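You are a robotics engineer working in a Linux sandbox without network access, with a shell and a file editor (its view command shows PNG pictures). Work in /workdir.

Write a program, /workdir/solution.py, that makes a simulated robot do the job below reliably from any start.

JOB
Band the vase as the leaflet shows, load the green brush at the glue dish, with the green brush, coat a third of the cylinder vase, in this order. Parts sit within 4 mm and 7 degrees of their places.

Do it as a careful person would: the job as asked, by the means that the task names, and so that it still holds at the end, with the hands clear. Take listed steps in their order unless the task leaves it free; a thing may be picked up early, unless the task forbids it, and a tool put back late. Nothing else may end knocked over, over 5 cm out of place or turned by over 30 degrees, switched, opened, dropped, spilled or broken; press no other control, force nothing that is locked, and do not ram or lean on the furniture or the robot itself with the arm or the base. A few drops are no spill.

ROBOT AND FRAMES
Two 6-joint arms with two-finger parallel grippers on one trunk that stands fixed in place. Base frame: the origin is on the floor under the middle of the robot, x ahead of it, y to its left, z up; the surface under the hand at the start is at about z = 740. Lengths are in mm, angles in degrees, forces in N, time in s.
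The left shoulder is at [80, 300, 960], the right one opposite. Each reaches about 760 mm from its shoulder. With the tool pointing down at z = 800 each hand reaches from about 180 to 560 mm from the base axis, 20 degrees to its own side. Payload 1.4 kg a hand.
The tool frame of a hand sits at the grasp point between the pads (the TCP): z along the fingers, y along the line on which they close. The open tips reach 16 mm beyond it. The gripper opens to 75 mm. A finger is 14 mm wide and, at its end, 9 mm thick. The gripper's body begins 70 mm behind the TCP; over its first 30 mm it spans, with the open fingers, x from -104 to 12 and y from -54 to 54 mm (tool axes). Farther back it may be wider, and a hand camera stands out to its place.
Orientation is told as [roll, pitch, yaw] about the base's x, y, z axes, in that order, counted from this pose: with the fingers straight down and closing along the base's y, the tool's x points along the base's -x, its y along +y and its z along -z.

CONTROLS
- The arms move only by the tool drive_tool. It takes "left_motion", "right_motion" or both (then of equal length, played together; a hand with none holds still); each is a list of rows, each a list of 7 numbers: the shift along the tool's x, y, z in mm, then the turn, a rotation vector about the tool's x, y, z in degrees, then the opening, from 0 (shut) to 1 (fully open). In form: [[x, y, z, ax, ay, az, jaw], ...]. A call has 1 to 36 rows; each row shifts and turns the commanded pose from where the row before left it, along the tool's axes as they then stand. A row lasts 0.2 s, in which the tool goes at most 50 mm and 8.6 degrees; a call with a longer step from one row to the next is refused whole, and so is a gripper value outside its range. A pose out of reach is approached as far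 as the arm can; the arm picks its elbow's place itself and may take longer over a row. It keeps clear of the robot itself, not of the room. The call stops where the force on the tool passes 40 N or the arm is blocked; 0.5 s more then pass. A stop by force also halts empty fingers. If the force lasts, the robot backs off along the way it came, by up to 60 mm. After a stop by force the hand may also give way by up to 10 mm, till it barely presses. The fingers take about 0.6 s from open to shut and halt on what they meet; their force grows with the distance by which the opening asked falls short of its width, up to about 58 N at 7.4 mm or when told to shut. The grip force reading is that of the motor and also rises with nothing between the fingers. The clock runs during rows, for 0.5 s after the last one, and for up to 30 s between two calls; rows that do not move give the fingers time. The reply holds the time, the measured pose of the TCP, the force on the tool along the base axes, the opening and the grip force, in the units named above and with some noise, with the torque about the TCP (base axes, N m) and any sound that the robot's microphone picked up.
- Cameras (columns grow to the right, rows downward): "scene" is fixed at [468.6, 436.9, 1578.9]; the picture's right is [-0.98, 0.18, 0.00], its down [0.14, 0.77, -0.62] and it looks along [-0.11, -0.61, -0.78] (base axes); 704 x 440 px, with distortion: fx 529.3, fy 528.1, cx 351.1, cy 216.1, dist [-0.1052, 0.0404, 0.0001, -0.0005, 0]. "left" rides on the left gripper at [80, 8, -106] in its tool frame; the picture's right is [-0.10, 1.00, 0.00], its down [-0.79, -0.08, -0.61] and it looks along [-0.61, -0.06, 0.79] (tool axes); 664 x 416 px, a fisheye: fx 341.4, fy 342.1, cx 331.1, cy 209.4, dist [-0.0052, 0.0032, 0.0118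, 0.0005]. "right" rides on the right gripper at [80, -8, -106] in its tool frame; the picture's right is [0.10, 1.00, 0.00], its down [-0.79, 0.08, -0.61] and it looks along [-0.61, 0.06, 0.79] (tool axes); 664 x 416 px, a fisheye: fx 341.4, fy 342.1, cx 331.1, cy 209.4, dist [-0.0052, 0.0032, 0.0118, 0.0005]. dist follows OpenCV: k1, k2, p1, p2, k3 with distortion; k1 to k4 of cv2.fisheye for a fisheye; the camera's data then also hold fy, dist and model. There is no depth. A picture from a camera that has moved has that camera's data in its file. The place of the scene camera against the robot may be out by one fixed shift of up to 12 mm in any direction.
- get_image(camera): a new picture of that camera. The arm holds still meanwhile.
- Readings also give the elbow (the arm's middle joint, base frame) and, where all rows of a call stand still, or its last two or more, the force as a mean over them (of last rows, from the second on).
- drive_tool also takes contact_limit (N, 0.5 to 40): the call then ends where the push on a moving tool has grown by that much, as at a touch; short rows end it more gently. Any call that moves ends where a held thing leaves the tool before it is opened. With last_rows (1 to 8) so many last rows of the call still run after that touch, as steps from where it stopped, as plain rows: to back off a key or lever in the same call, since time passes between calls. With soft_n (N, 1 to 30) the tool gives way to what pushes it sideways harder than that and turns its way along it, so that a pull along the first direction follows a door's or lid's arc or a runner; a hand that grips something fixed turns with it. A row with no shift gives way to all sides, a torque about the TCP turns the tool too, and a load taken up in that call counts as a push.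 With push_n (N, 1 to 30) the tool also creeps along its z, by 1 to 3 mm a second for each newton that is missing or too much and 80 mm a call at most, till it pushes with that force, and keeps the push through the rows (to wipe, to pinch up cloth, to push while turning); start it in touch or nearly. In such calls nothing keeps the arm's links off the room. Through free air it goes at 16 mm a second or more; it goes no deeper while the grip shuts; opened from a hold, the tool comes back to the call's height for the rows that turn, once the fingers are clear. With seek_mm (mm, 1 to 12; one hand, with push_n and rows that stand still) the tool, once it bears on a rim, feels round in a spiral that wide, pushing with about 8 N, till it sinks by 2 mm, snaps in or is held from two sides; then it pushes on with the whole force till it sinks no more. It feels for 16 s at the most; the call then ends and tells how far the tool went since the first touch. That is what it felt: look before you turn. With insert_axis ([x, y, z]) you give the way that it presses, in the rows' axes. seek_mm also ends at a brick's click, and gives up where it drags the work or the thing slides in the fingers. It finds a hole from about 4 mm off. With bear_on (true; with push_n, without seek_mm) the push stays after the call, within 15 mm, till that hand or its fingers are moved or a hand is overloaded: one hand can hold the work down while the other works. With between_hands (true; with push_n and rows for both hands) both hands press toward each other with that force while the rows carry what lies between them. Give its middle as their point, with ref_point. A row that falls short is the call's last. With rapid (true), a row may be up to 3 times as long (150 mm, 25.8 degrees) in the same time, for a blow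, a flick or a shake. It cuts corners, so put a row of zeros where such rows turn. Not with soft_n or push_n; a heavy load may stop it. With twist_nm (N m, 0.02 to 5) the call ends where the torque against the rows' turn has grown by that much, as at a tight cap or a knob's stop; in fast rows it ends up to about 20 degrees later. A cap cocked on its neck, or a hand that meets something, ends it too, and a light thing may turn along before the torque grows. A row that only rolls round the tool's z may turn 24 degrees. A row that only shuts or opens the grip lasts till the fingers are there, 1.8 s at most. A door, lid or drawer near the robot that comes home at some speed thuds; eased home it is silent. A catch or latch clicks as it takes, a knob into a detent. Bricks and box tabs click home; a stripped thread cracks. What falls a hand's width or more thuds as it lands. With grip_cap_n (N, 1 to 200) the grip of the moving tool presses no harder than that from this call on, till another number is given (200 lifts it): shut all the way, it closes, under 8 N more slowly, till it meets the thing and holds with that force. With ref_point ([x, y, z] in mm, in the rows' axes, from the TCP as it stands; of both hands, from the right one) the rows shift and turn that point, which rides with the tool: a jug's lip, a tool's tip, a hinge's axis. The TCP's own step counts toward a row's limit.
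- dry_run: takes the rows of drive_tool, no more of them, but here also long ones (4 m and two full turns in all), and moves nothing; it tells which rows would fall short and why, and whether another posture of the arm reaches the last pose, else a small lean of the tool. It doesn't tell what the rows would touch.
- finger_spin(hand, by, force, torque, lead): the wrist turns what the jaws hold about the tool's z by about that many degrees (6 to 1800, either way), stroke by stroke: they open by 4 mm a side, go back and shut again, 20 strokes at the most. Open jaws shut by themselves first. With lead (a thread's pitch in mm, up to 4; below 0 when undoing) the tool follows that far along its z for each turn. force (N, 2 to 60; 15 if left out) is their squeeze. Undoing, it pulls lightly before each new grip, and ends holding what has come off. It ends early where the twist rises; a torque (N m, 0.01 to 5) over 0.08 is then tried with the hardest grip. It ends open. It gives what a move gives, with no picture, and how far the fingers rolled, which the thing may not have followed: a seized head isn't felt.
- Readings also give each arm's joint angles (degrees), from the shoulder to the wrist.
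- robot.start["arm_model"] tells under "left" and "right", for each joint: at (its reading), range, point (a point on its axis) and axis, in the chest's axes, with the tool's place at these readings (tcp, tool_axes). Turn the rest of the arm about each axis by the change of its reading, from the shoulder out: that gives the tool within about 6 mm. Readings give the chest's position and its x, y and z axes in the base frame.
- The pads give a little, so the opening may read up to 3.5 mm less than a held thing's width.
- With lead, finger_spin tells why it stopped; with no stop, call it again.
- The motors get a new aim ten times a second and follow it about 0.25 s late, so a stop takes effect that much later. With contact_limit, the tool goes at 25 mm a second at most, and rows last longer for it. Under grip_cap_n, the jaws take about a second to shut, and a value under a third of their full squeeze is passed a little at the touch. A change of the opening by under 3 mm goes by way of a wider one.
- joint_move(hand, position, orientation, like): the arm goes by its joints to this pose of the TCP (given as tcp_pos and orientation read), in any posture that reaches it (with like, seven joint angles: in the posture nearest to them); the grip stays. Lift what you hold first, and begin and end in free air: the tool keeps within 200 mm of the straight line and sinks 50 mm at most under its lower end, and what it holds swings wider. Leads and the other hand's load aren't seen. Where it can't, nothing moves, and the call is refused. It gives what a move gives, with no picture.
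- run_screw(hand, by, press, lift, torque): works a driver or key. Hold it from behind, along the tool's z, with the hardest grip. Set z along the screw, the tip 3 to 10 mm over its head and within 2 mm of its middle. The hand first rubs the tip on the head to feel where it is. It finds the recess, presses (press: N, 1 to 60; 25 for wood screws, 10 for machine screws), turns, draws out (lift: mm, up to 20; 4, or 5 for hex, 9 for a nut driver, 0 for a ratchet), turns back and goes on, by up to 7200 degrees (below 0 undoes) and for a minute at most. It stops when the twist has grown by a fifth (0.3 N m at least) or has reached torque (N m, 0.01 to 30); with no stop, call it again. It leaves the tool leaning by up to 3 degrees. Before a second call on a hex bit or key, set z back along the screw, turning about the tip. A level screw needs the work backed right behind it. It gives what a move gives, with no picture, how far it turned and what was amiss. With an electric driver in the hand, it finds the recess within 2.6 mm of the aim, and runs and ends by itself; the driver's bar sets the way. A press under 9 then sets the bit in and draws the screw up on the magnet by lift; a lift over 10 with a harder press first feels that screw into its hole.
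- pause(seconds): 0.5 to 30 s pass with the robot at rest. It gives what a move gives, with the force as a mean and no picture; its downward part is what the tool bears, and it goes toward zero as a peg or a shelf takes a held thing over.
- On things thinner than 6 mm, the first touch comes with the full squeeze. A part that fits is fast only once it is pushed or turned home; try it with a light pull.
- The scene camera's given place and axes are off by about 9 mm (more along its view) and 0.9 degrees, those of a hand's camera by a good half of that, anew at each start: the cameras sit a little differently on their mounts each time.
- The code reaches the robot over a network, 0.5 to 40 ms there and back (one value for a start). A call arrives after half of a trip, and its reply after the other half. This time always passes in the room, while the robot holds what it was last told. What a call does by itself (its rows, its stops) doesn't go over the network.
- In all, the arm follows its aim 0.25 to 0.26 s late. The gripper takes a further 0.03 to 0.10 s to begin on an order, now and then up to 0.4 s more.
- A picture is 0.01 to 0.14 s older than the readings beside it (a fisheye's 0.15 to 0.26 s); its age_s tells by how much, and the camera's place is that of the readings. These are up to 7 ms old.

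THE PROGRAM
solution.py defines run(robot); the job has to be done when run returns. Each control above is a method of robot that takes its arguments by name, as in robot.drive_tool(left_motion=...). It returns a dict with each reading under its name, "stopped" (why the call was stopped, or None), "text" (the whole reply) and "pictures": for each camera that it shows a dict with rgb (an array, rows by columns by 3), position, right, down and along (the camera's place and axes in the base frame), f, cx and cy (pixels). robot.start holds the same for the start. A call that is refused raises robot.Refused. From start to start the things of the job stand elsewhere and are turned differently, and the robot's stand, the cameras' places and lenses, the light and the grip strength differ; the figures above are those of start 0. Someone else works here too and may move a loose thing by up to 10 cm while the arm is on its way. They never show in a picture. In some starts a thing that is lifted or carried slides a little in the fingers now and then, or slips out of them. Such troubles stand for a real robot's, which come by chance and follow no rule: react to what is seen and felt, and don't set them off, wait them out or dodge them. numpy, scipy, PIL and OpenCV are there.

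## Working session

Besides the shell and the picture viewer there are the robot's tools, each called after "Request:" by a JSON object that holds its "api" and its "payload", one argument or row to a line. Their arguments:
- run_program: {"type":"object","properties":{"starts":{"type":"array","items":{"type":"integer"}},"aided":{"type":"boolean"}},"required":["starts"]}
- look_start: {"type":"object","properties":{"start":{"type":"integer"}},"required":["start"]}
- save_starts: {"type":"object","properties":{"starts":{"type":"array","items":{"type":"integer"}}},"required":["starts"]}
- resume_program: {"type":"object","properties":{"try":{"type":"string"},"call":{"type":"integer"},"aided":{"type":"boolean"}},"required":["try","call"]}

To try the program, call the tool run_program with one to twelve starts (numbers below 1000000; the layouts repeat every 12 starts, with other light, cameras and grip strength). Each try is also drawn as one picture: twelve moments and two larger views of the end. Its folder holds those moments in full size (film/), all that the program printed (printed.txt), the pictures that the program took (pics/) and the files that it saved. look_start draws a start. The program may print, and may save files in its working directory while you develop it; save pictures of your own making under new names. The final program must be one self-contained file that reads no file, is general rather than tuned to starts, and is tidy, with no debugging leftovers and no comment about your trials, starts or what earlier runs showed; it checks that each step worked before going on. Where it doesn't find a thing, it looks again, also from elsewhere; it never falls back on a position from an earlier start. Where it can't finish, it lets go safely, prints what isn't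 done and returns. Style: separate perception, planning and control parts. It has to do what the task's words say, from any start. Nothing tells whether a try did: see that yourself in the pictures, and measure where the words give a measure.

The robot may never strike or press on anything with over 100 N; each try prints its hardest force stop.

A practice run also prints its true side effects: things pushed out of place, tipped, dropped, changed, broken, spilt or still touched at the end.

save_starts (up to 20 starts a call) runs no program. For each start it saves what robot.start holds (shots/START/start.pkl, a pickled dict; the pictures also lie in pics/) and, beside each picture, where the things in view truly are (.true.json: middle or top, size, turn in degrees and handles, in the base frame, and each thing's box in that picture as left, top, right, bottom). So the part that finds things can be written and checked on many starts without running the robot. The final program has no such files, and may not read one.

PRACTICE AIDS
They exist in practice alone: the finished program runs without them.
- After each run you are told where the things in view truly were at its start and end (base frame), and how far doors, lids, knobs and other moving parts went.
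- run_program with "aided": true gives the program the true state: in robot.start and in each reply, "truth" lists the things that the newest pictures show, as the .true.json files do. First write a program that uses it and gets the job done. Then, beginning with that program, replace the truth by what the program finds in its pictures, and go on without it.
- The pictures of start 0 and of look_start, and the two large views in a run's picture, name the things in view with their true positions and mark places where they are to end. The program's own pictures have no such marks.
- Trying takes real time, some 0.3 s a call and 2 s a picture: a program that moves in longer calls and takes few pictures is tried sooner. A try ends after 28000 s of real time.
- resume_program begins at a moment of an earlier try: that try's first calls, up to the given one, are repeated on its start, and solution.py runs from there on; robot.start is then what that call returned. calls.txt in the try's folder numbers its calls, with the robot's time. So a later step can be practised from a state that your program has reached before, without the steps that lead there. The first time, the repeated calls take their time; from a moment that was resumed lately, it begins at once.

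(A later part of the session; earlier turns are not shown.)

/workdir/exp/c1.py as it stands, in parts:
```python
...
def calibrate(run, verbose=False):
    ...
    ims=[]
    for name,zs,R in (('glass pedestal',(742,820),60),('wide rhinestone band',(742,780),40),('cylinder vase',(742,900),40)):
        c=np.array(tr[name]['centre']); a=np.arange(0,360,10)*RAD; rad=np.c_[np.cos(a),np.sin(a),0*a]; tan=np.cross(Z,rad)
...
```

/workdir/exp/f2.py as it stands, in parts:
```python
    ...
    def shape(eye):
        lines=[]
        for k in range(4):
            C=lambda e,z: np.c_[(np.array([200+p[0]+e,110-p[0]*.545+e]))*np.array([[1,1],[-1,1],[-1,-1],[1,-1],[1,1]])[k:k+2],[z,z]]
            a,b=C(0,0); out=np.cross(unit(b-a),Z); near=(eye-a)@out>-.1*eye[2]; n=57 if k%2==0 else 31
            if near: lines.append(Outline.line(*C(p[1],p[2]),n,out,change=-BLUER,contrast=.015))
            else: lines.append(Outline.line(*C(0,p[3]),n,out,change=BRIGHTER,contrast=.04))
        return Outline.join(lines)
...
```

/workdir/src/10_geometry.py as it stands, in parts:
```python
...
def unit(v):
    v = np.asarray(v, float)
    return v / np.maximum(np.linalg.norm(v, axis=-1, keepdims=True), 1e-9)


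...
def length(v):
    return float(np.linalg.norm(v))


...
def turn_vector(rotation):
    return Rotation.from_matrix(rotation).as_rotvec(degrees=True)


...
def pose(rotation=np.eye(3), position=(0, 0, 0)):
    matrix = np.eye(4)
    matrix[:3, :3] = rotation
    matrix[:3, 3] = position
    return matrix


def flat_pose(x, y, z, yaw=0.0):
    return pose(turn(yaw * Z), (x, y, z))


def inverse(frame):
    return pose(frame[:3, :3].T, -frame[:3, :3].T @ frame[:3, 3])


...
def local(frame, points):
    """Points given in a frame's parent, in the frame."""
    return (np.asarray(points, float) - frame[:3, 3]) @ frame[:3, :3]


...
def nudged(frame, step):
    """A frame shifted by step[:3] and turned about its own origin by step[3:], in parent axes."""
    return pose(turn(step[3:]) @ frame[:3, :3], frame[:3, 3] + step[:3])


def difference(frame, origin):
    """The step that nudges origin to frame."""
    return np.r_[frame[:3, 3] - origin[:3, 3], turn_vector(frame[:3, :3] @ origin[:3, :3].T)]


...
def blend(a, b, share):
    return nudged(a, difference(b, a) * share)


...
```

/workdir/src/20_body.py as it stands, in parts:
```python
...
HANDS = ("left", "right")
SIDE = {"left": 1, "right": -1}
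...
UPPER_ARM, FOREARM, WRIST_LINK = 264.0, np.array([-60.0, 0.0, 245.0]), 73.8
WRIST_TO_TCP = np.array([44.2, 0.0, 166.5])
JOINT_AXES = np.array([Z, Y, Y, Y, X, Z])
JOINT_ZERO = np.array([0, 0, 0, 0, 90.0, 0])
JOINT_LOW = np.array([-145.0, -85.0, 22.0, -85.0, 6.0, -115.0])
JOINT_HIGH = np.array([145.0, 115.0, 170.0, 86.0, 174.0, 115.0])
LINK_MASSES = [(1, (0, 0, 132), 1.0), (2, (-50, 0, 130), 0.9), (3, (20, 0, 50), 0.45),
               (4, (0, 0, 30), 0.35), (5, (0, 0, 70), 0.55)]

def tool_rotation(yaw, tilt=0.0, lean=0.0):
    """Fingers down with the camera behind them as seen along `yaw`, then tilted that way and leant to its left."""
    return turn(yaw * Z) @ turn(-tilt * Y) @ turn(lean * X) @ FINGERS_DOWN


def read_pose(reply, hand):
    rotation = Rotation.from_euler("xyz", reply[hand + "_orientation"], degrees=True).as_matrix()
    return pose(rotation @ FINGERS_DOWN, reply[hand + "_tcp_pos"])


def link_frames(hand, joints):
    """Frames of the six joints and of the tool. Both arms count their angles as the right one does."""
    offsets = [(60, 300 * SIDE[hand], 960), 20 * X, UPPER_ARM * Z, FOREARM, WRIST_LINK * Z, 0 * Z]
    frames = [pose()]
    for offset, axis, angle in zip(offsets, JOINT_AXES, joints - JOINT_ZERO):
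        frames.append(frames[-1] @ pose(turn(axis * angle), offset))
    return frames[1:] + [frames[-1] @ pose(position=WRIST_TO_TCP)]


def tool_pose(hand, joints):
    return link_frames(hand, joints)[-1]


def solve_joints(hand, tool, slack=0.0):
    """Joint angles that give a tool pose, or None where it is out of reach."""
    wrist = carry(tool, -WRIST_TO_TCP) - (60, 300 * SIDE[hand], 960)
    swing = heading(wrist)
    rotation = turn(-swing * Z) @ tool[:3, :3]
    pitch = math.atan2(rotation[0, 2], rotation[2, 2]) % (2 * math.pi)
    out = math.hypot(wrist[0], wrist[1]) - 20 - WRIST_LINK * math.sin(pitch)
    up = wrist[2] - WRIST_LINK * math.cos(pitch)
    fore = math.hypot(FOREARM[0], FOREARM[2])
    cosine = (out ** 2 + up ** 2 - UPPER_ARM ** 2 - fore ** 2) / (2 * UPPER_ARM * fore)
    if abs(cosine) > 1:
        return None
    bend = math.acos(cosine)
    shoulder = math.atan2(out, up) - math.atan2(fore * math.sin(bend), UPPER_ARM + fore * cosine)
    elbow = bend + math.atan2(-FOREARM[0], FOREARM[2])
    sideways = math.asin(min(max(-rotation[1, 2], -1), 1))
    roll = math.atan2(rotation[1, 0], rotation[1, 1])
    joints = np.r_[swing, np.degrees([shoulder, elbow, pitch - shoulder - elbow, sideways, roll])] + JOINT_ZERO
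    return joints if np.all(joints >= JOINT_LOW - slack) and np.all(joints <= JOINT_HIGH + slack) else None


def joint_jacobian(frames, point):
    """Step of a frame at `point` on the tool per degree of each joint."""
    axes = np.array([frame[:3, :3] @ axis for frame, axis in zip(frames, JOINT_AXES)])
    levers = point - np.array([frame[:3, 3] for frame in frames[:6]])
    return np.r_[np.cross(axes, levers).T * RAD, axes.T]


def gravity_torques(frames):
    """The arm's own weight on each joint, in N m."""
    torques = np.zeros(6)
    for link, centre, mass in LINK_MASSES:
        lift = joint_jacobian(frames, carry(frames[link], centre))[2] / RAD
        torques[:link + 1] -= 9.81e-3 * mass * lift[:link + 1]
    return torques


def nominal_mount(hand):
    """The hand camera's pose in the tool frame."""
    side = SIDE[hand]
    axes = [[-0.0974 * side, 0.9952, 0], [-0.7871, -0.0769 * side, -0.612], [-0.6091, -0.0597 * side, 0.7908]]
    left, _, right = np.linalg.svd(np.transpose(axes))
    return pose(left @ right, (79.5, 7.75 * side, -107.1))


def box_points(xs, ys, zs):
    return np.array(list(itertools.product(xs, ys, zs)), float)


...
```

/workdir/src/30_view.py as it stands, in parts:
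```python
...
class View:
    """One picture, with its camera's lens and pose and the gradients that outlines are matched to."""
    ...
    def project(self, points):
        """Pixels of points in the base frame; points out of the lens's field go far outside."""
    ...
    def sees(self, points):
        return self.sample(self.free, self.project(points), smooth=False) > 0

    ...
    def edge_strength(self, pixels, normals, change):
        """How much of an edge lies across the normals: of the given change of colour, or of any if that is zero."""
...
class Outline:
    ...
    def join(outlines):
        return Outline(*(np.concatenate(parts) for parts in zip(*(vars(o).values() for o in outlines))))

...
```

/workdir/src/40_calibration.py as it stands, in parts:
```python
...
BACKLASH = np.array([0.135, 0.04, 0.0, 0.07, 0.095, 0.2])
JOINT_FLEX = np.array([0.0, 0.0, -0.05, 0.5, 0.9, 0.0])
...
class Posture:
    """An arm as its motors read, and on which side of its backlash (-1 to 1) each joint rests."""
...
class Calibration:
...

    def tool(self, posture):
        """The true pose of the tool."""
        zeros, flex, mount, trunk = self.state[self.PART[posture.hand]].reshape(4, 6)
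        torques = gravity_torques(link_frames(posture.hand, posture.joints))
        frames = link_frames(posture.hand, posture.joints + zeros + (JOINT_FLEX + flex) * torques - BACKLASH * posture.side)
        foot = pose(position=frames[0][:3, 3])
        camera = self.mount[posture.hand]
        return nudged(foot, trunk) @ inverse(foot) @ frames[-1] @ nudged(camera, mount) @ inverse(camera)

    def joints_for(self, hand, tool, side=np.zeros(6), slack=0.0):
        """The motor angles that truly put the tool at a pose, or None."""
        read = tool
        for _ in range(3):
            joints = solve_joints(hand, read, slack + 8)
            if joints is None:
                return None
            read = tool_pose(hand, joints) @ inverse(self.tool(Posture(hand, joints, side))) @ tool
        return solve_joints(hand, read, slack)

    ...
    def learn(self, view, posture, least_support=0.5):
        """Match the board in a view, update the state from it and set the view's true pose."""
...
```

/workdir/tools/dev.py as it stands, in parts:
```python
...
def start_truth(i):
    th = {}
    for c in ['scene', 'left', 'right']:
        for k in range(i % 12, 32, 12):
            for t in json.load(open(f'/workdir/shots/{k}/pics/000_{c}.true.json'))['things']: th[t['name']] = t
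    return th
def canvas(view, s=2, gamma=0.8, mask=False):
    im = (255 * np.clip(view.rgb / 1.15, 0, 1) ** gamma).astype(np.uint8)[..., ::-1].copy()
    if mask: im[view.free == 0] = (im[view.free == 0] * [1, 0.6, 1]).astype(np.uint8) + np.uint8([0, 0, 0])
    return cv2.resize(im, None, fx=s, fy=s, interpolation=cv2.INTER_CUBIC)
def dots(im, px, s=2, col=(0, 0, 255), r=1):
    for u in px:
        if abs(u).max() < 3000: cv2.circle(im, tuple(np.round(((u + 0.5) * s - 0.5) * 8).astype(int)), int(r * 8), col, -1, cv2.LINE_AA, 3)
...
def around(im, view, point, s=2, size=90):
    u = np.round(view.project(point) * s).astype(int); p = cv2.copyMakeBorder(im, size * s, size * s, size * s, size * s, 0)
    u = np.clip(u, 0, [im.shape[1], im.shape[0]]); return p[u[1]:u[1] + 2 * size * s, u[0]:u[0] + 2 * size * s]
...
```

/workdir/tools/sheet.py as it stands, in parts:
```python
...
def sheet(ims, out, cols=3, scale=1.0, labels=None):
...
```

View /workdir/viz/a.png

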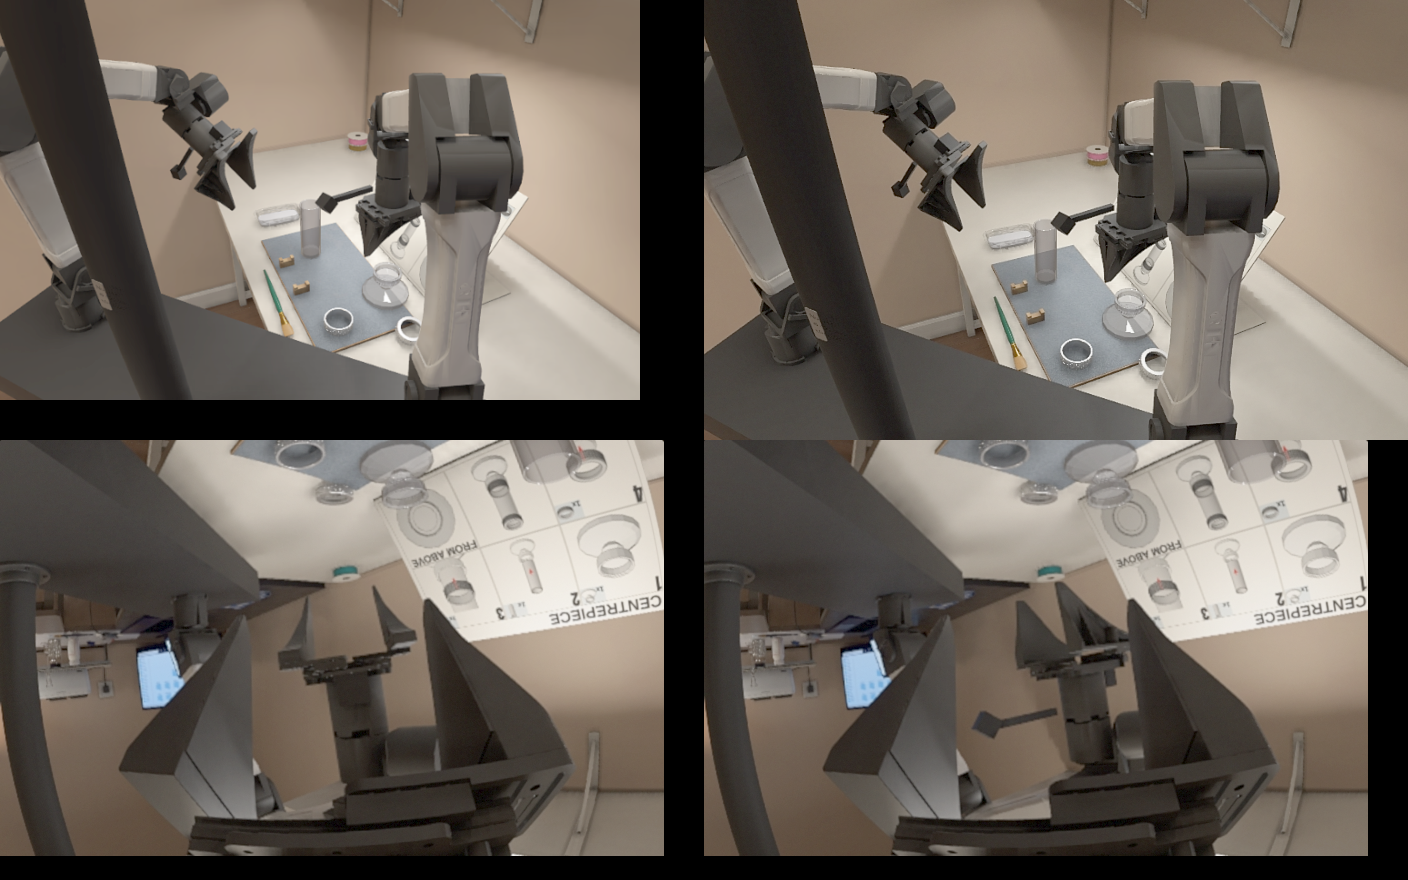

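```bash
cd /workdir && python - <<'EOF'
import re
s=open('src/20_body.py').read()
a=s.index('def link_frames'); b=s.index('def solve_joints')
s=s[:a]+'''def link_frames(hand, joints):
    """Frames of the six joints and of the tool, for one posture or an array of them.

    Both arms count their angles as the right one does."""
    angles = (np.asarray(joints) - JOINT_ZERO)[..., None, None] * RAD
    frames = np.zeros(angles.shape[:-3] + (7, 4, 4)) + np.eye(4)
    frames[..., :6, :3, :3] += np.sin(angles) * JOINT_SKEWS + (1 - np.cos(angles)) * (JOINT_SKEWS @ JOINT_SKEWS)
    frames[..., :3, 3] = [(60, 300 * SIDE[hand], 960), 20 * X, UPPER_ARM * Z, FOREARM, WRIST_LINK * Z, 0 * Z, WRIST_TO_TCP]
    for link in range(1, 7):
        frames[..., link, :, :] = frames[..., link - 1, :, :] @ frames[..., link, :, :]
    return frames


def tool_pose(hand, joints):
    return link_frames(hand, joints)[..., 6, :, :]


'''+s[b:]
s=s.replace("JOINT_ZERO = ","JOINT_SKEWS = np.cross(np.eye(3), JOINT_AXES[:, None])\nJOINT_ZERO = ",1)
a=s.index('def joint_jacobian'); b=s.index('def nominal_mount')
s=s[:a]+'''def joint_jacobian(frames, point):
    """Step of a frame at `point` on the tool per degree of each joint."""
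    axes = np.einsum("jab,jb->ja", frames[:6, :3, :3], JOINT_AXES)
    return np.r_[np.cross(axes, point - frames[:6, :3, 3]).T * RAD, axes.T]


def gravity_torques(frames):
    """The arm's own weight on each joint, in N m."""
    axes = np.einsum("...jab,jb->...ja", frames[..., :6, :3, :3], JOINT_AXES)
    centres = np.einsum("...jab,jb->...ja", frames[..., :6, :3, :], LINK_CENTRES)
    moments = np.cumsum((centres * LINK_MASSES[:, None])[..., ::-1, :], axis=-2)[..., ::-1, :]
    levers = moments - frames[..., :6, :3, 3] * np.cumsum(LINK_MASSES[::-1])[::-1, None]
    return -9.81e-3 * (axes[..., 0] * levers[..., 1] - axes[..., 1] * levers[..., 0])


'''+s[b:]
a=s.index('LINK_MASSES = '); b=s.index('def tool_rotation')
s=s[:a]+'''LINK_MASSES = np.array([0.0, 1.0, 0.9, 0.45, 0.35, 0.55])
LINK_CENTRES = np.array([(0, 0, 0, 1), (0, 0, 132, 1), (-50, 0, 130, 1), (20, 0, 50, 1), (0, 0, 30, 1), (0, 0, 70, 1)], float)


'''+s[b:]
s+='''

def ball_row(a, b, count):
    """Balls (x, y, z, radius) evenly from one to another."""
    return np.linspace(a, b, count)


FINGER_BALLS = np.vstack([ball_row((5, 1.5, 13, 2.5), (-2, 1.5, 13, 2.5), 2), ball_row((4, 2, 5, 3.5), (-10, 2, 5, 3), 3),
                          ball_row((3, 3, -4, 4), (-16, 2, -4, 4), 3), ball_row((3, 4, -14, 5), (-22, 4, -14, 5), 3),
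                          ball_row((0, 7, -28, 8), (-28, 7, -28, 8), 3), ball_row((-4, 12, -46, 12), (-42, 12, -46, 12), 3),
                          ball_row((-5, 14, -62, 13), (-70, 14, -62, 13), 4)])
PLATE_BALLS = np.c_[box_points((-90, -61, -32, -3), (-39, -13, 13, 39), [-82]), np.full(16, 16.0)]
HOUSING_BALLS = ball_row((-44, 0, -112, 34), (-44, 0, -166, 34), 3)
ARM_BALLS = {1: ball_row((0, 0, 0, 50), (0, 0, 264, 55), 6),
             2: ball_row((-55, 0, 30, 45), (-60, 0, 245, 40), 6),
             3: np.array([(-35, 0, 35, 36), (-58, 0, 74, 38)], float)}


def hand_balls(hand, opening):
    """Balls that fill the gripper and its camera, in the tool frame."""
    finger = FINGER_BALLS + [0, opening / 2, 0, 0]
    camera = np.vstack([ball_row((5, 0, -126, 10), (62, 6 * SIDE[hand], -114, 10), 4), (85, 8 * SIDE[hand], -112, 20)])
    return np.vstack([finger, finger * [1, -1, 1, 1], PLATE_BALLS, HOUSING_BALLS, camera])


def body_balls(frames, on_tool):
    """The arm's balls and those on the tool in the base frame, for one posture's frames or an array of them."""
    placed = []
    for link, balls in [*ARM_BALLS.items(), (6, on_tool)]:
        centres = balls[:, :3] @ np.swapaxes(frames[..., link, :3, :3], -1, -2) + frames[..., link, None, :3, 3]
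        placed.append(np.concatenate([centres, np.broadcast_to(balls[:, 3:], centres.shape[:-1] + (1,))], axis=-1))
    return np.concatenate(placed, axis=-2)
'''
open('src/20_body.py','w').write(s)
s=open('src/40_calibration.py').read()
a=s.index('    def tool(self'); b=s.index('    def joints_for')
s=s[:a]+'''    def frames(self, hand, joints, side=0.0):
        """The true frames of an arm's links and tool, for one posture or an array of them."""
        zeros, flex, mount, trunk = self.state[self.PART[hand]].reshape(4, 6)
        torques = gravity_torques(link_frames(hand, joints))
        frames = link_frames(hand, joints + zeros + (JOINT_FLEX + flex) * torques - BACKLASH * side)
        foot = pose(position=(60, 300 * SIDE[hand], 960))
        frames[..., 6, :, :] = frames[..., 6, :, :] @ nudged(self.mount[hand], mount) @ inverse(self.mount[hand])
        return nudged(foot, trunk) @ inverse(foot) @ frames

    def tool(self, posture):
        return self.frames(posture.hand, posture.joints, posture.side)[6]

'''+s[b:]
open('src/40_calibration.py','w').write(s)
EOF
cat > exp/b1.py <<'EOF'
exec(open('/workdir/exp/c1.py').read().split("if __name__")[0])
V,tr,C=calibrate('runs/007_start7')
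D=pickle.load(open('runs/007_start7/log.pkl','rb')); L=[e for e in D['log'] if e['kind']=='pic']
ims=[]
for e in (L[-1],L[-9],L[-8],L[-10]):
    c=e['cam']; v=View(e['pictures'][c]); P={h:Posture(h,solve_joints(h,read_pose(e['state'],h),10),np.zeros(6),e['state'][h+'_opening']) for h in HANDS}
    if c=='scene': print(C.learn(v,None))
    else: v.pose=C.camera(v,P[c])[0]
    im=canvas(v,2,0.5)
    for h in HANDS:
        if h==c: continue
        for b in body_balls(C.frames(h,P[h].joints),hand_balls(h,P[h].opening)):
            r=unit(b[:3]-v.eye); u=unit(np.cross(r,Z)); w=np.cross(r,u); a=np.linspace(0,6.28,24)[:,None]
            cv2.polylines(im,[np.round(v.project(b[:3]+b[3]*(np.cos(a)*u+np.sin(a)*w))*2).astype(np.int32)],True,(0,0,255),1,cv2.LINE_AA)
    for z in (880,919):
        dots(im,v.project(np.linspace((140,-400,z),(140,400,z),60)),2,(0,255,0)); dots(im,v.project(np.linspace((-100,-400,z),(140,-400,z),20)),2,(0,255,0)); dots(im,v.project(np.linspace((-100,400,z),(140,400,z),20)),2,(0,255,0))
    ims.append(im)
sheet(ims,'viz/a.png',2,.58)
EOF
python exp/b1.py | tail -2
```

```text
 [  1.89   2.24   1.32  -0.3   -0.69   0.  ]] [ 445.04  -14.03 -135.07]
True
```

View /workdir/viz/a.png

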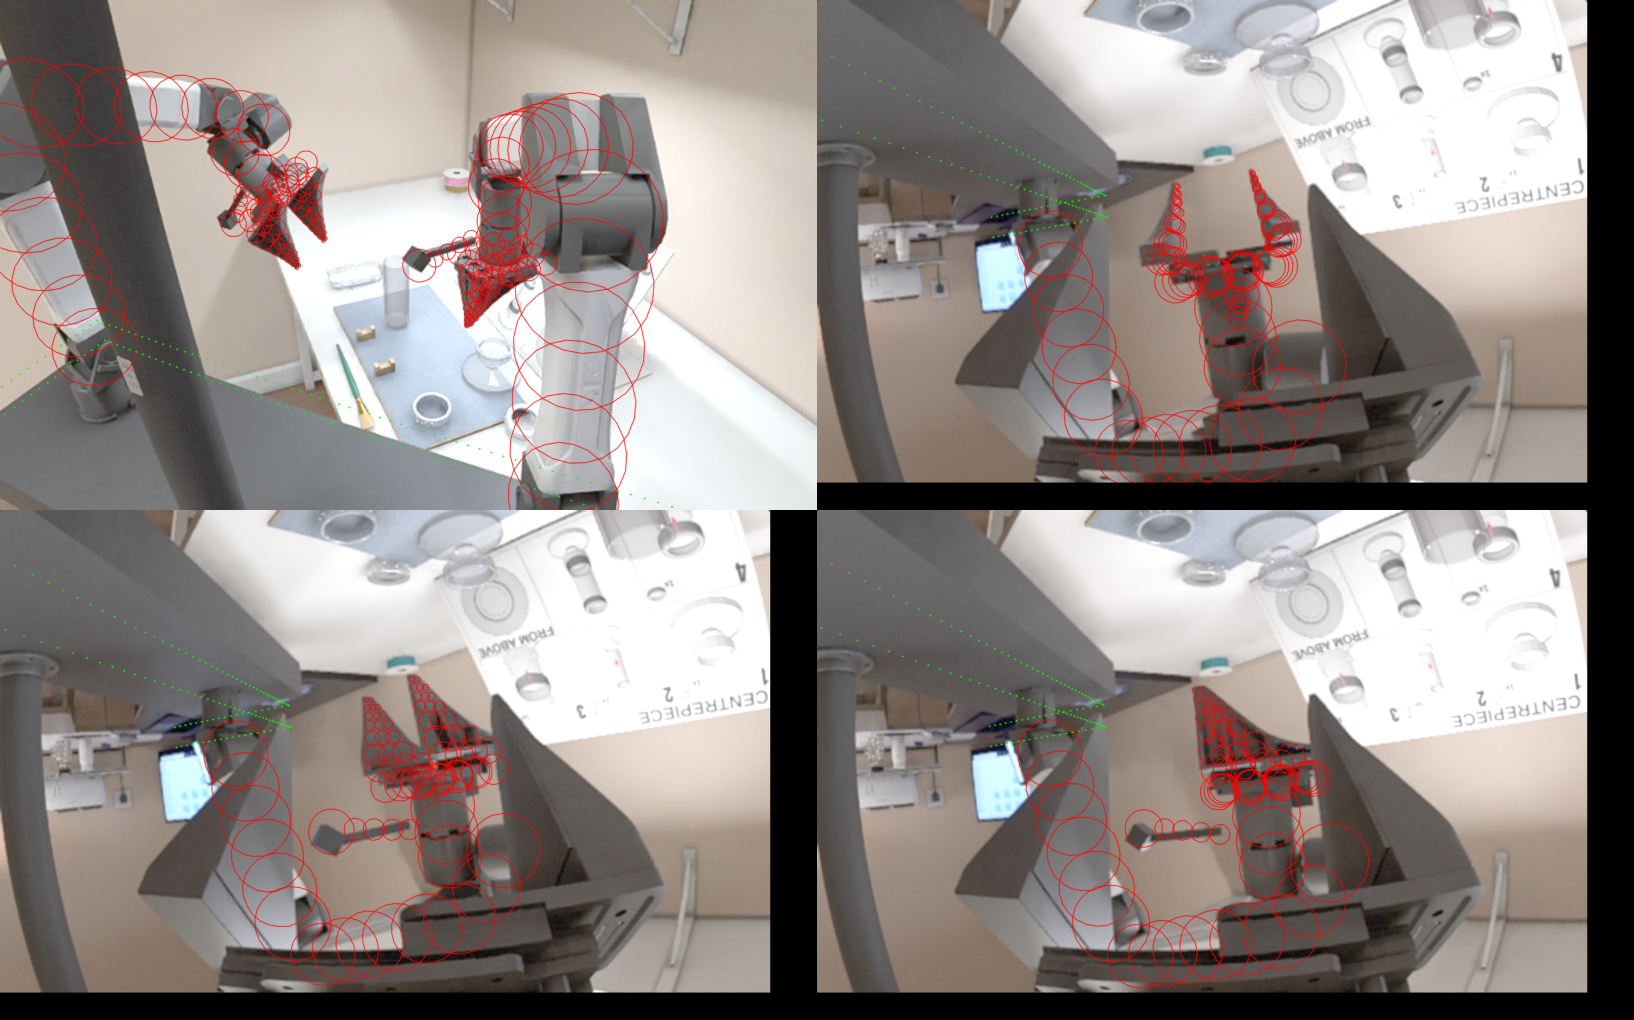

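```bash
cd /workdir && cat > exp/b2.py <<'EOF'
exec(open('/workdir/exp/c1.py').read().split("if __name__")[0])
V,tr,C=calibrate('runs/007_start7')
D=pickle.load(open('runs/007_start7/log.pkl','rb')); L=[e for e in D['log'] if e['kind']=='pic']
s=View(L[-1]['pictures']['scene']); C.learn(s,None)
xs=np.arange(90,170,1.); zs=np.arange(820,930,1.); E=np.zeros((len(zs),len(xs)))
for v in V+[s]:
    P=xs[None,:,None,None]*X+zs[:,None,None,None]*Z+np.linspace(-380,380,30)[:,None]*Y; u=v.project(P); t=unit(v.project(P+Y)-u); e=v.edge_strength(u,t[...,::-1]*[1,-1],ANY); E+=(e/(e+.02)).mean(-1)*(5 if v is s else 1)
E/=E.max(); print([(xs[j],zs[i],E[i,j].round(2)) for i,j in np.argwhere((E==maximum_filter(E,7))&(E>.4))])
V6,tr6,C6=calibrate('runs/006_start2')
pickle.dump(([(v.pose,v.k,v.ok) for v in V]),open('/tmp/x.pkl','wb'))
ims=[]
for name in ('glass pedestal','cylinder vase','wide rhinestone band','lipped rhinestone band'):
    c=[(length(v.eye-t[name]['centre']),k,v,t[name]['centre']) for VV,t in ((V,tr),(V6,tr6)) for k,v in enumerate(VV) if v.sees(np.array(t[name]['centre'])+box_points((-25,25),(-25,25),(-8,8))).all()]
    for d,k,v,p in sorted(c,key=lambda a:a[0])[:4]:
        size=int(341*{'g':62,'c':85,'w':42,'l':42}[name[0]]/d); im=around(canvas(v,4),v,np.array(p),4,size); ims.append(cv2.resize(im,(380,380),interpolation=cv2.INTER_AREA))
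sheet(ims,'viz/a.png',4,1)
EOF
python exp/b2.py | grep -v '^ \['
```

```text
[[ -0.06   0.59   0.02  -1.95   0.63   1.24]
[(np.float64(169.0), np.float64(820.0), np.float64(0.46)), (np.float64(169.0), np.float64(846.0), np.float64(0.4)), (np.float64(161.0), np.float64(860.0), np.float64(1.0))]
[[-0.19  0.02 -0.54  1.19  0.92  3.93]
```

View /workdir/viz/a.png

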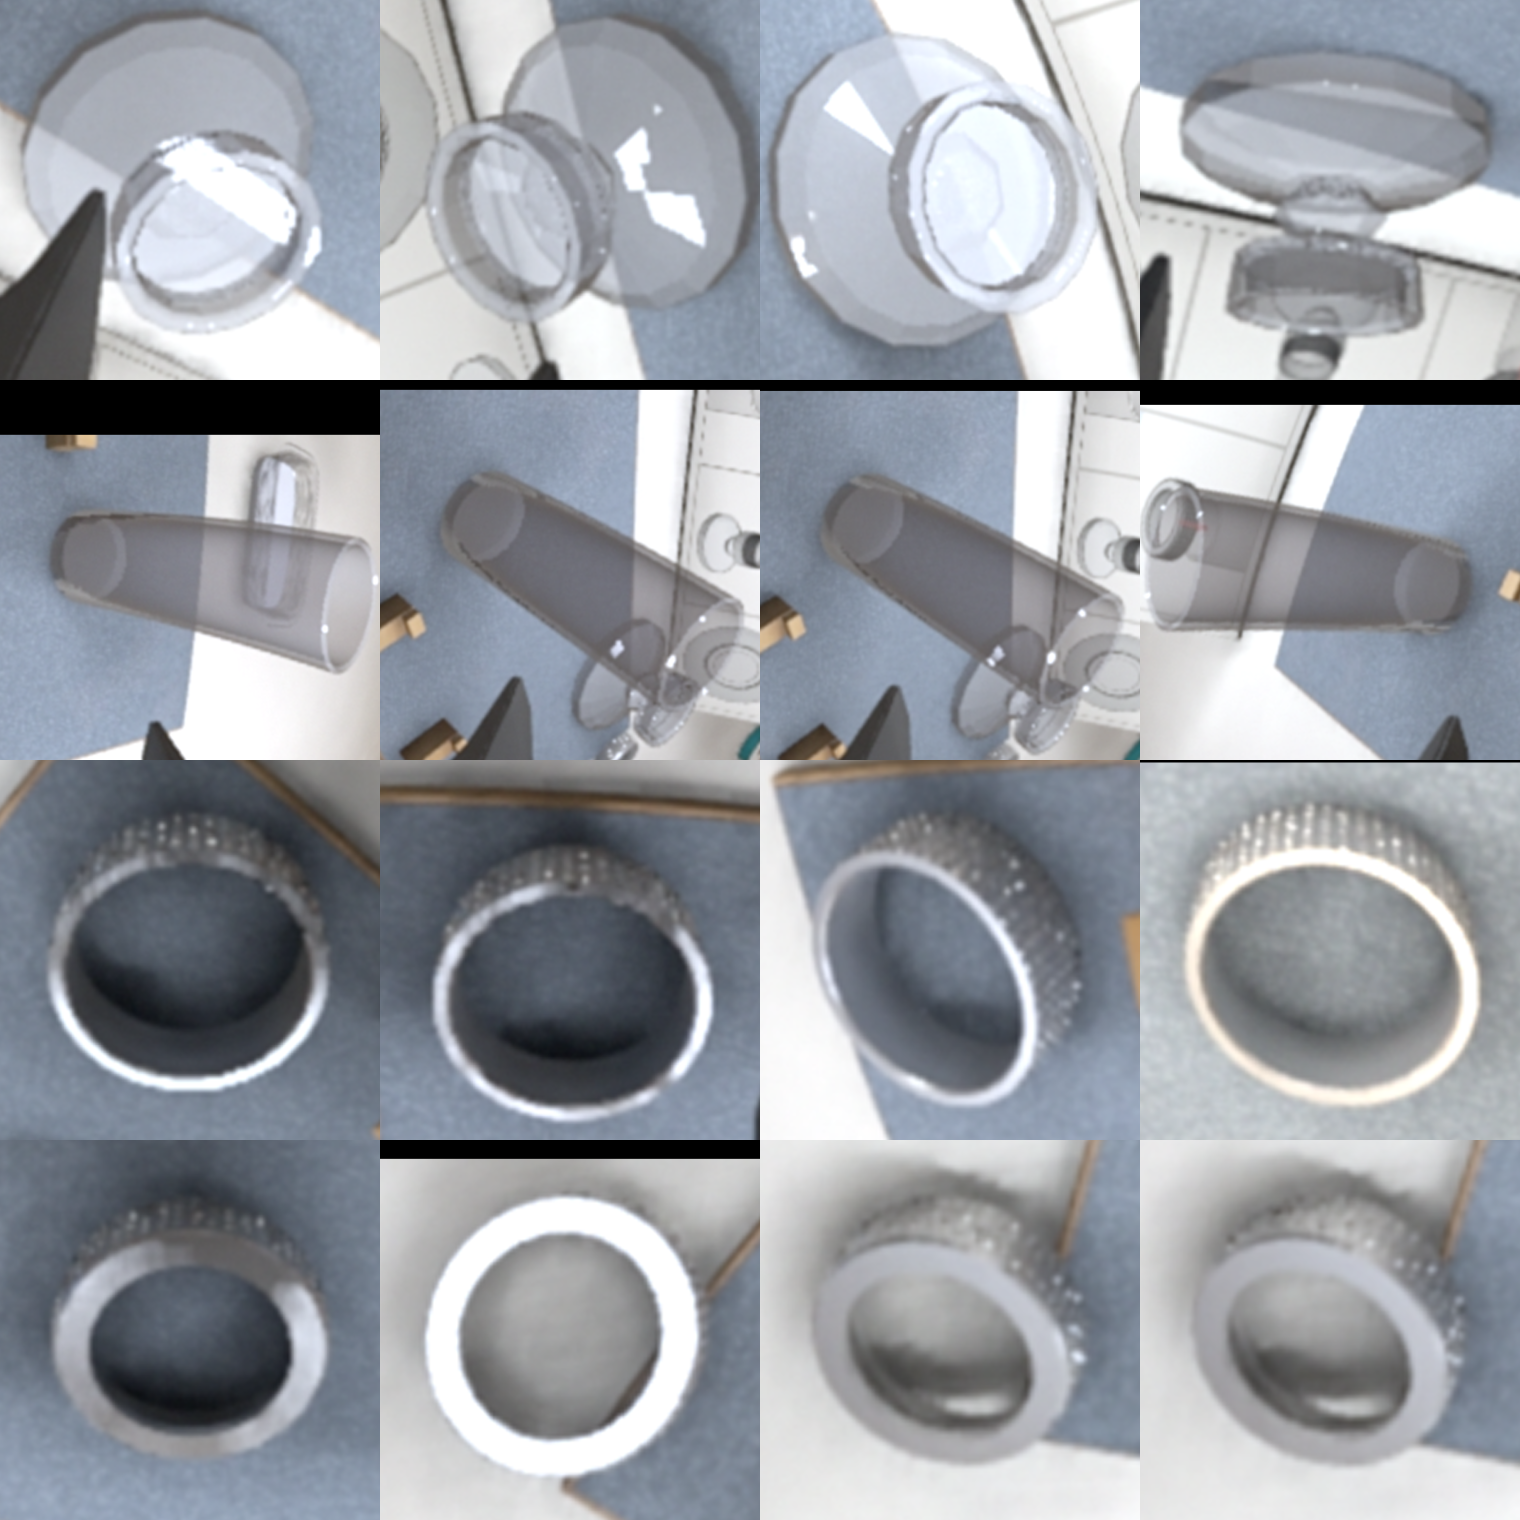

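```bash
cd /workdir && df -h /workdir | tail -1 && cat > src/50_room.py <<'EOF'


# ======================================================================================
# Planning: what is in the way, and ways around it
# ======================================================================================

@dataclass
class Solid:
    """A box, or a cylinder about z with the radius half[0], centred on its frame."""
    frame: np.ndarray
    half: np.ndarray
    round: bool = False

    def distance(self, points):
        p = np.abs(local(self.frame, points))
        if self.round:
            p = np.stack([np.hypot(p[..., 0], p[..., 1]), np.zeros(p.shape[:-1]), p[..., 2]], -1)
        beyond = p - self.half
        outside = np.maximum(beyond, 0)
        return np.sqrt(dot(outside, outside)) + np.minimum(beyond.max(-1), 0)

    def at(self, frame):
        return Solid(frame @ self.frame, self.half, self.round)


def block(low, high):
    return Solid(pose(position=np.add(low, high) / 2), np.subtract(high, low) / 2)


def drum(radius, bottom, top):
    return Solid(pose(position=(bottom + top) / 2 * Z), np.array([radius, radius, (top - bottom) / 2]), True)


TABLE = block((-2000, -2000, 0), (2000, 2000, TABLE_Z))
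TRUNK = [block((-300, -410, 858), (163, 410, 897)), block((-300, -200, 0), (110, 200, 860)), block((-150, -60, 890), (40, 60, 1700))]


class Space:
    """The room as one arm, with what it holds, finds it."""

    def __init__(self, calibration, hand, on_tool, solids, other_arm):
        self.calibration, self.hand, self.on_tool = calibration, hand, on_tool
        self.solids, self.other_arm = solids, other_arm

    def joints_for(self, tool, slack=0.0):
        return self.calibration.joints_for(self.hand, tool, slack=slack)

    def tool_at(self, joints):
        return self.calibration.frames(self.hand, joints)[..., 6, :, :]

    def clearance(self, joints):
        """The least gap to anything, for one posture or an array of them."""
        balls = body_balls(self.calibration.frames(self.hand, joints), self.on_tool)
        centres, radii = balls[..., :3], balls[..., 3]
        gaps = np.min([solid.distance(centres) for solid in self.solids], axis=0)
        squares = dot(centres, centres)[..., None] - 2 * centres @ self.other_arm[:, :3].T + dot(*[self.other_arm[:, :3]] * 2)
        gaps = np.minimum(gaps, (np.sqrt(np.abs(squares)) - self.other_arm[:, 3]).min(-1) - 10)
        free = len(ARM_BALLS[1]) + len(ARM_BALLS[2])
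        foot = drum(55, 890, 1010).at(flat_pose(60, 300 * SIDE[self.hand], 0))
        gaps[..., free:] = np.min([gaps[..., free:]] + [solid.distance(centres[..., free:, :]) for solid in [foot, *TRUNK]], axis=0)
        return (gaps - radii).min(-1)

    def line(self, start, tool, slack=1.5):
        """Postures that take the tool straight from a posture to a pose, or None."""
        origin = self.tool_at(start)
        step = difference(tool, origin)
        count = math.ceil(max(length(step[:3]) / 12, length(step[3:]) / 4, 1))
        path = [start] + [self.joints_for(blend(origin, tool, k / count), slack) for k in range(1, count + 1)]
        return None if any(joints is None for joints in path) else np.array(path)

    def is_clear(self, corners, margin):
        """Whether a way keeps its margin, which may shrink toward ends that are themselves near something."""
        path = spaced(np.array(corners), 1.5)
        gaps = self.clearance(path)
        travel = np.r_[0, np.cumsum(joint_travel(np.diff(path, axis=0)))]
        needed = np.minimum(gaps[0] - 1.5 + 0.7 * travel, gaps[-1] - 1.5 + 0.7 * (travel[-1] - travel))
        return bool(np.all(gaps >= np.minimum(needed, margin)))

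    def route(self, start, goal, margin=22.0):
        """A short clear way between two postures, or None."""
        if self.is_clear([start, goal], margin):
            return spaced(np.array([start, goal]), 2.0)
        rng = np.random.default_rng(0)
        for scatter in (8, 16, 30):
            shares = np.sort(rng.uniform(0, 1, (150, 2, 1)), axis=1)
            bends = rng.normal(0, scatter, (150, 1, 6)) + rng.normal(0, scatter / 2, (150, 2, 6)) + scatter * UPWARD
            stops = np.clip(start + (goal - start) * shares + bends, JOINT_LOW, JOINT_HIGH)
            ways = [np.array([start, *pair, goal]) for pair in stops[self.clearance(stops).min(1) > margin]]
            for way in sorted(ways, key=lambda w: joint_travel(np.diff(w, axis=0)).sum())[:40]:
                if self.is_clear(way, margin):
                    return spaced(way, 2.0)
        return None


UPWARD = np.array([0, -0.7, -0.2, 0.3, 0, 0])


def joint_travel(change):
    """How far a change of posture moves the hand, counted in degrees of the shoulder."""
    return np.linalg.norm(change * np.array([1, 1, 1, 0.6, 0.5, 0.3]), axis=-1)


def spaced(corners, spacing):
    """Postures at even steps along a way that is given by its corners."""
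    legs = [np.linspace(a, b, math.ceil(joint_travel(b - a) / spacing + 1e-6) + 1)[1:] for a, b in zip(corners, corners[1:])]
    return np.vstack([corners[:1], *legs])
EOF
cat > src/60_control.py <<'EOF'


# ======================================================================================
# Control
# ======================================================================================

ROW_TIME, ROW_SHIFT, ROW_TURN, ROWS_PER_CALL = 0.2, 49.0, 8.4, 36
FRICTION = np.array([0.38, 0.0, 0.8, 0.55, 0.62, 0.68])
FRICTION_PER_NM = np.array([0.0, 0.165, 0.0, 0.0, 0.0, 0.0])
RESTING_LEAD = 0.3


class Arm:
    """Drives one arm. Its joints stick, so the command has to lead each of them by its friction."""

    def __init__(self, robot, hand, listeners):
        self.robot, self.hand, self.listeners = robot, hand, listeners
        self.joints = self.opening = self.force = None
        self.read(robot.start)
        self.command = self.joints
        self.jaw = FULL_OPENING
        self.side = np.zeros(6)
        self.bias = np.zeros(6)
        self.extra_friction = np.zeros(6)
        listeners.append(self.read)

    @property
    def posture(self):
        return Posture(self.hand, self.joints, self.side, self.opening)

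    def read(self, reply):
        joints = solve_joints(self.hand, read_pose(reply, self.hand), slack=30)
        self.joints = self.joints if joints is None else joints
        self.opening = reply[self.hand + "_opening"]
        self.force = np.array(reply[self.hand + "_wrist_force"])

    def friction(self, joints):
        return FRICTION + self.extra_friction + FRICTION_PER_NM * np.abs(gravity_torques(link_frames(self.hand, joints)))

    def rows(self, commands):
        """Rows of drive_tool that pass through these postures, and the posture at the end of each."""
        rows, ends, last = [], [], self.command
        for command in commands:
            whole = difference(tool_pose(self.hand, command), tool_pose(self.hand, last))
            count = math.ceil(1.02 * max(length(whole[:3]) / ROW_SHIFT, length(whole[3:]) / ROW_TURN, 0.1))
            for end in np.linspace(last, command, count + 1)[1:]:
                step = inverse(tool_pose(self.hand, last)) @ tool_pose(self.hand, end)
                rows.append([*step[:3, 3].tolist(), *turn_vector(step[:3, :3]).tolist(), self.jaw / FULL_OPENING])
                ends.append(end)
                last = end
        return rows, ends

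    def play(self, commands, **options):
        """Send postures to the robot as they are. Gives False where it stopped on the way."""
        rows, ends = self.rows(commands)
        for first in range(0, len(rows), ROWS_PER_CALL):
            batch = slice(first, first + ROWS_PER_CALL)
            reply = self.robot.drive_tool(**{self.hand + "_motion": rows[batch]}, **options)
            for listener in self.listeners:
                listener(reply)
            if reply["stopped"]:
                self.command = self.joints
                return False
            self.command = ends[batch][-1]
        return True

    def timed(self, path, speed):
        """A posture for each row along a path, with a gentle start and end, and how each joint is turning there."""
        tools = tool_pose(self.hand, path)
        steps = np.array([difference(b, a) for a, b in zip(tools, tools[1:])])
        seconds = np.maximum(np.linalg.norm(steps[:, :3], axis=1) / speed, np.linalg.norm(steps[:, 3:], axis=1) / min(38, speed / 3))
        clock = np.r_[0, np.cumsum(seconds + 1e-6)]
        count = math.ceil(clock[-1] / ROW_TIME) + (2 if speed > 60 else 0)
        pace = np.minimum(np.minimum(np.arange(count), np.arange(count)[::-1]) + 1, 3 if speed > 60 else 1)
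        times = np.r_[0, np.cumsum(pace)] / pace.sum() * clock[-1]
        postures = np.column_stack([np.interp(times, clock, angles) for angles in path.T])
        return postures[1:], np.tanh(np.diff(postures, axis=0) * (count / 0.2) * (pace.mean() / pace)[:, None])

    def follow(self, path, speed=210.0, learn=True, **options):
        """Move along a path of postures and come to rest at its end. Gives False where the robot stopped."""
        postures, turning = self.timed(path, speed)
        friction = self.friction(postures)
        commands = postures + self.bias + friction * turning
        side = np.clip(self.side + turning.sum(0) * 0.5, -1, 1)
        side = np.where(np.abs(turning[-1]) > 0.5, np.sign(turning[-1]), side)
        take_up = path[0] + self.bias + 0.7 * friction[0] * turning[0]
        rest = postures[-1] + self.bias + RESTING_LEAD * friction[-1] * side
        done = self.play([take_up, *commands, commands[-1], rest], **options)
        self.side = side
        if done and learn:
            slid = (np.abs(turning[-1]) > 0.95) & (np.abs(self.joints - path[0]) > 0.5)
            short = np.clip(postures[-1] - self.joints, -1.5, 1.5) * slid
            self.bias = self.bias + 0.5 * short
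            self.extra_friction = self.extra_friction + 0.08 * short * side
        return done

    def pulse(self, change):
        """Turn joints by tenths of a degree: a brief tug past their friction, over before they can run away."""
        friction = self.friction(self.joints)
        tug = np.sign(change) * friction * 1.05 + 3.5 * change
        self.side = np.where(change != 0, np.sign(change), self.side)
        rest = np.where(change != 0, self.joints + change + self.bias + RESTING_LEAD * friction * self.side, self.command)
        return self.play([np.where(change != 0, self.joints + self.bias + tug, self.command), rest, rest])

    def grip(self, opening, force=200.0):
        self.jaw = min(max(opening, 0.0), FULL_OPENING)
        return self.play([self.command] * 2, grip_cap_n=force)
EOF
cat > tools/build.py <<'EOF'
import sys, glob
# build.py [extra files...]  -> solution.py ; without extras the final program
parts=[open(f).read() for f in sorted(glob.glob('/workdir/src/*.py'))+sys.argv[1:]]
open('/workdir/solution.py','w').write(''.join(parts))
EOF
python - <<'EOF'
exec(open('/workdir/exp/c1.py').read().split("if __name__")[0])
for i in range(12):
    t=start_truth(i); B=t['vase project board']; b=t['green brush']; L=t.get('vase leaflet'); F=flat_pose(*B['centre'],B['yaw'])
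    print(i,'brush in board',local(F,b['centre']),b['yaw']-B['yaw'],'leaflet',local(F,L['centre']) if L else None, L and L['yaw']-B['yaw'],'dish',local(F,t['glue dish']['centre']),'ped',local(F,t['glass pedestal']['centre'])[:2],'vase',local(F,t['cylinder vase']['centre'])[:2])
EOF
```

```text
/dev/vda        252G  1.8G   80G   3% /
0 brush in board [-12.02 -80.58  15.  ] 0.0 leaflet [ 84.03 254.57 117.  ] -2.0 dish [-303.37   53.51   -3.  ] ped [50.58 75.07] vase [-152.46   66.57]
1 brush in board [-12.02 -79.9   15.  ] 0.0 leaflet [-39.6  271.53 117.  ] 0.0 dish [-338.7    84.15   -3.  ] ped [-12.73  48.08] vase [-120.92  164.76]
2 brush in board [-12.39 -79.8   15.  ] 0.0 leaflet None None dish [-353.91    8.18   -3.  ] ped [-46.26  99.82] vase [-184.38   94.23]
3 brush in board [  35.36 -152.74  -10.  ] 3.0 leaflet [-97.58 246.07 117.  ] 3.0 dish [-301.93   24.75   -3.  ] ped [-156.27  -89.8 ] vase [-106.07   94.75]
4 brush in board [  -0.71 -125.16   -6.  ] 15.0 leaflet [-40.31 269.41 117.  ] 0.0 dish [-311.83   34.65   -3.  ] ped [35.36 93.34] vase [-109.6    82.73]
5 brush in board [  39.6  -148.49  -10.  ] 182.0 leaflet [-26.87 268.7  117.  ] -2.0 dish [-350.02   99.7    -3.  ] ped [-190.92 -103.24] vase [-149.91   97.58]
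6 brush in board [-11.56 -79.43  15.  ] 0.0 leaflet [-67.06 252.47 117.  ] 7.0 dish [-323.82  -37.59   -3.  ] ped [46.65 70.31] vase [-177.09   81.64]
7 brush in board [  22.63 -140.01  -10.  ] -3.0 leaflet [  4.24 263.04 117.  ] 0.0 dish [-287.09  -31.11   -3.  ] ped [101.82  90.51] vase [-96.87  -7.78]
8 brush in board [  -6.36 -123.74   -6.  ] 200.0 leaflet [-37.48 256.68 117.  ] 2.0 dish [-364.16   79.9    -3.  ] ped [-206.48 -131.52] vase [-108.89  -26.87]
9 brush in board [-12.13 -79.23  15.  ] 0.0 leaflet [ -9.75 280.6  117.  ] -7.0 dish [-333.67  -10.41   -3.  ] ped [ 9.97 39.47] vase [-102.28    5.97]
10 brush in board [-29.7  -45.25  -2.  ] 290.0 leaflet [-87.68 248.9  117.  ] 1.0 dish [-376.89  -74.25   -3.  ] ped [-213.55  -63.64] vase [-248.19   57.28]
11 brush in board [ 80.61 -59.4   -2.  ] 90.0 leaflet [-40.31 270.82 117.  ] 0.0 dish [-282.14    6.36   -3.  ] ped [-65.76  10.61] vase [-141.42  175.36]
```

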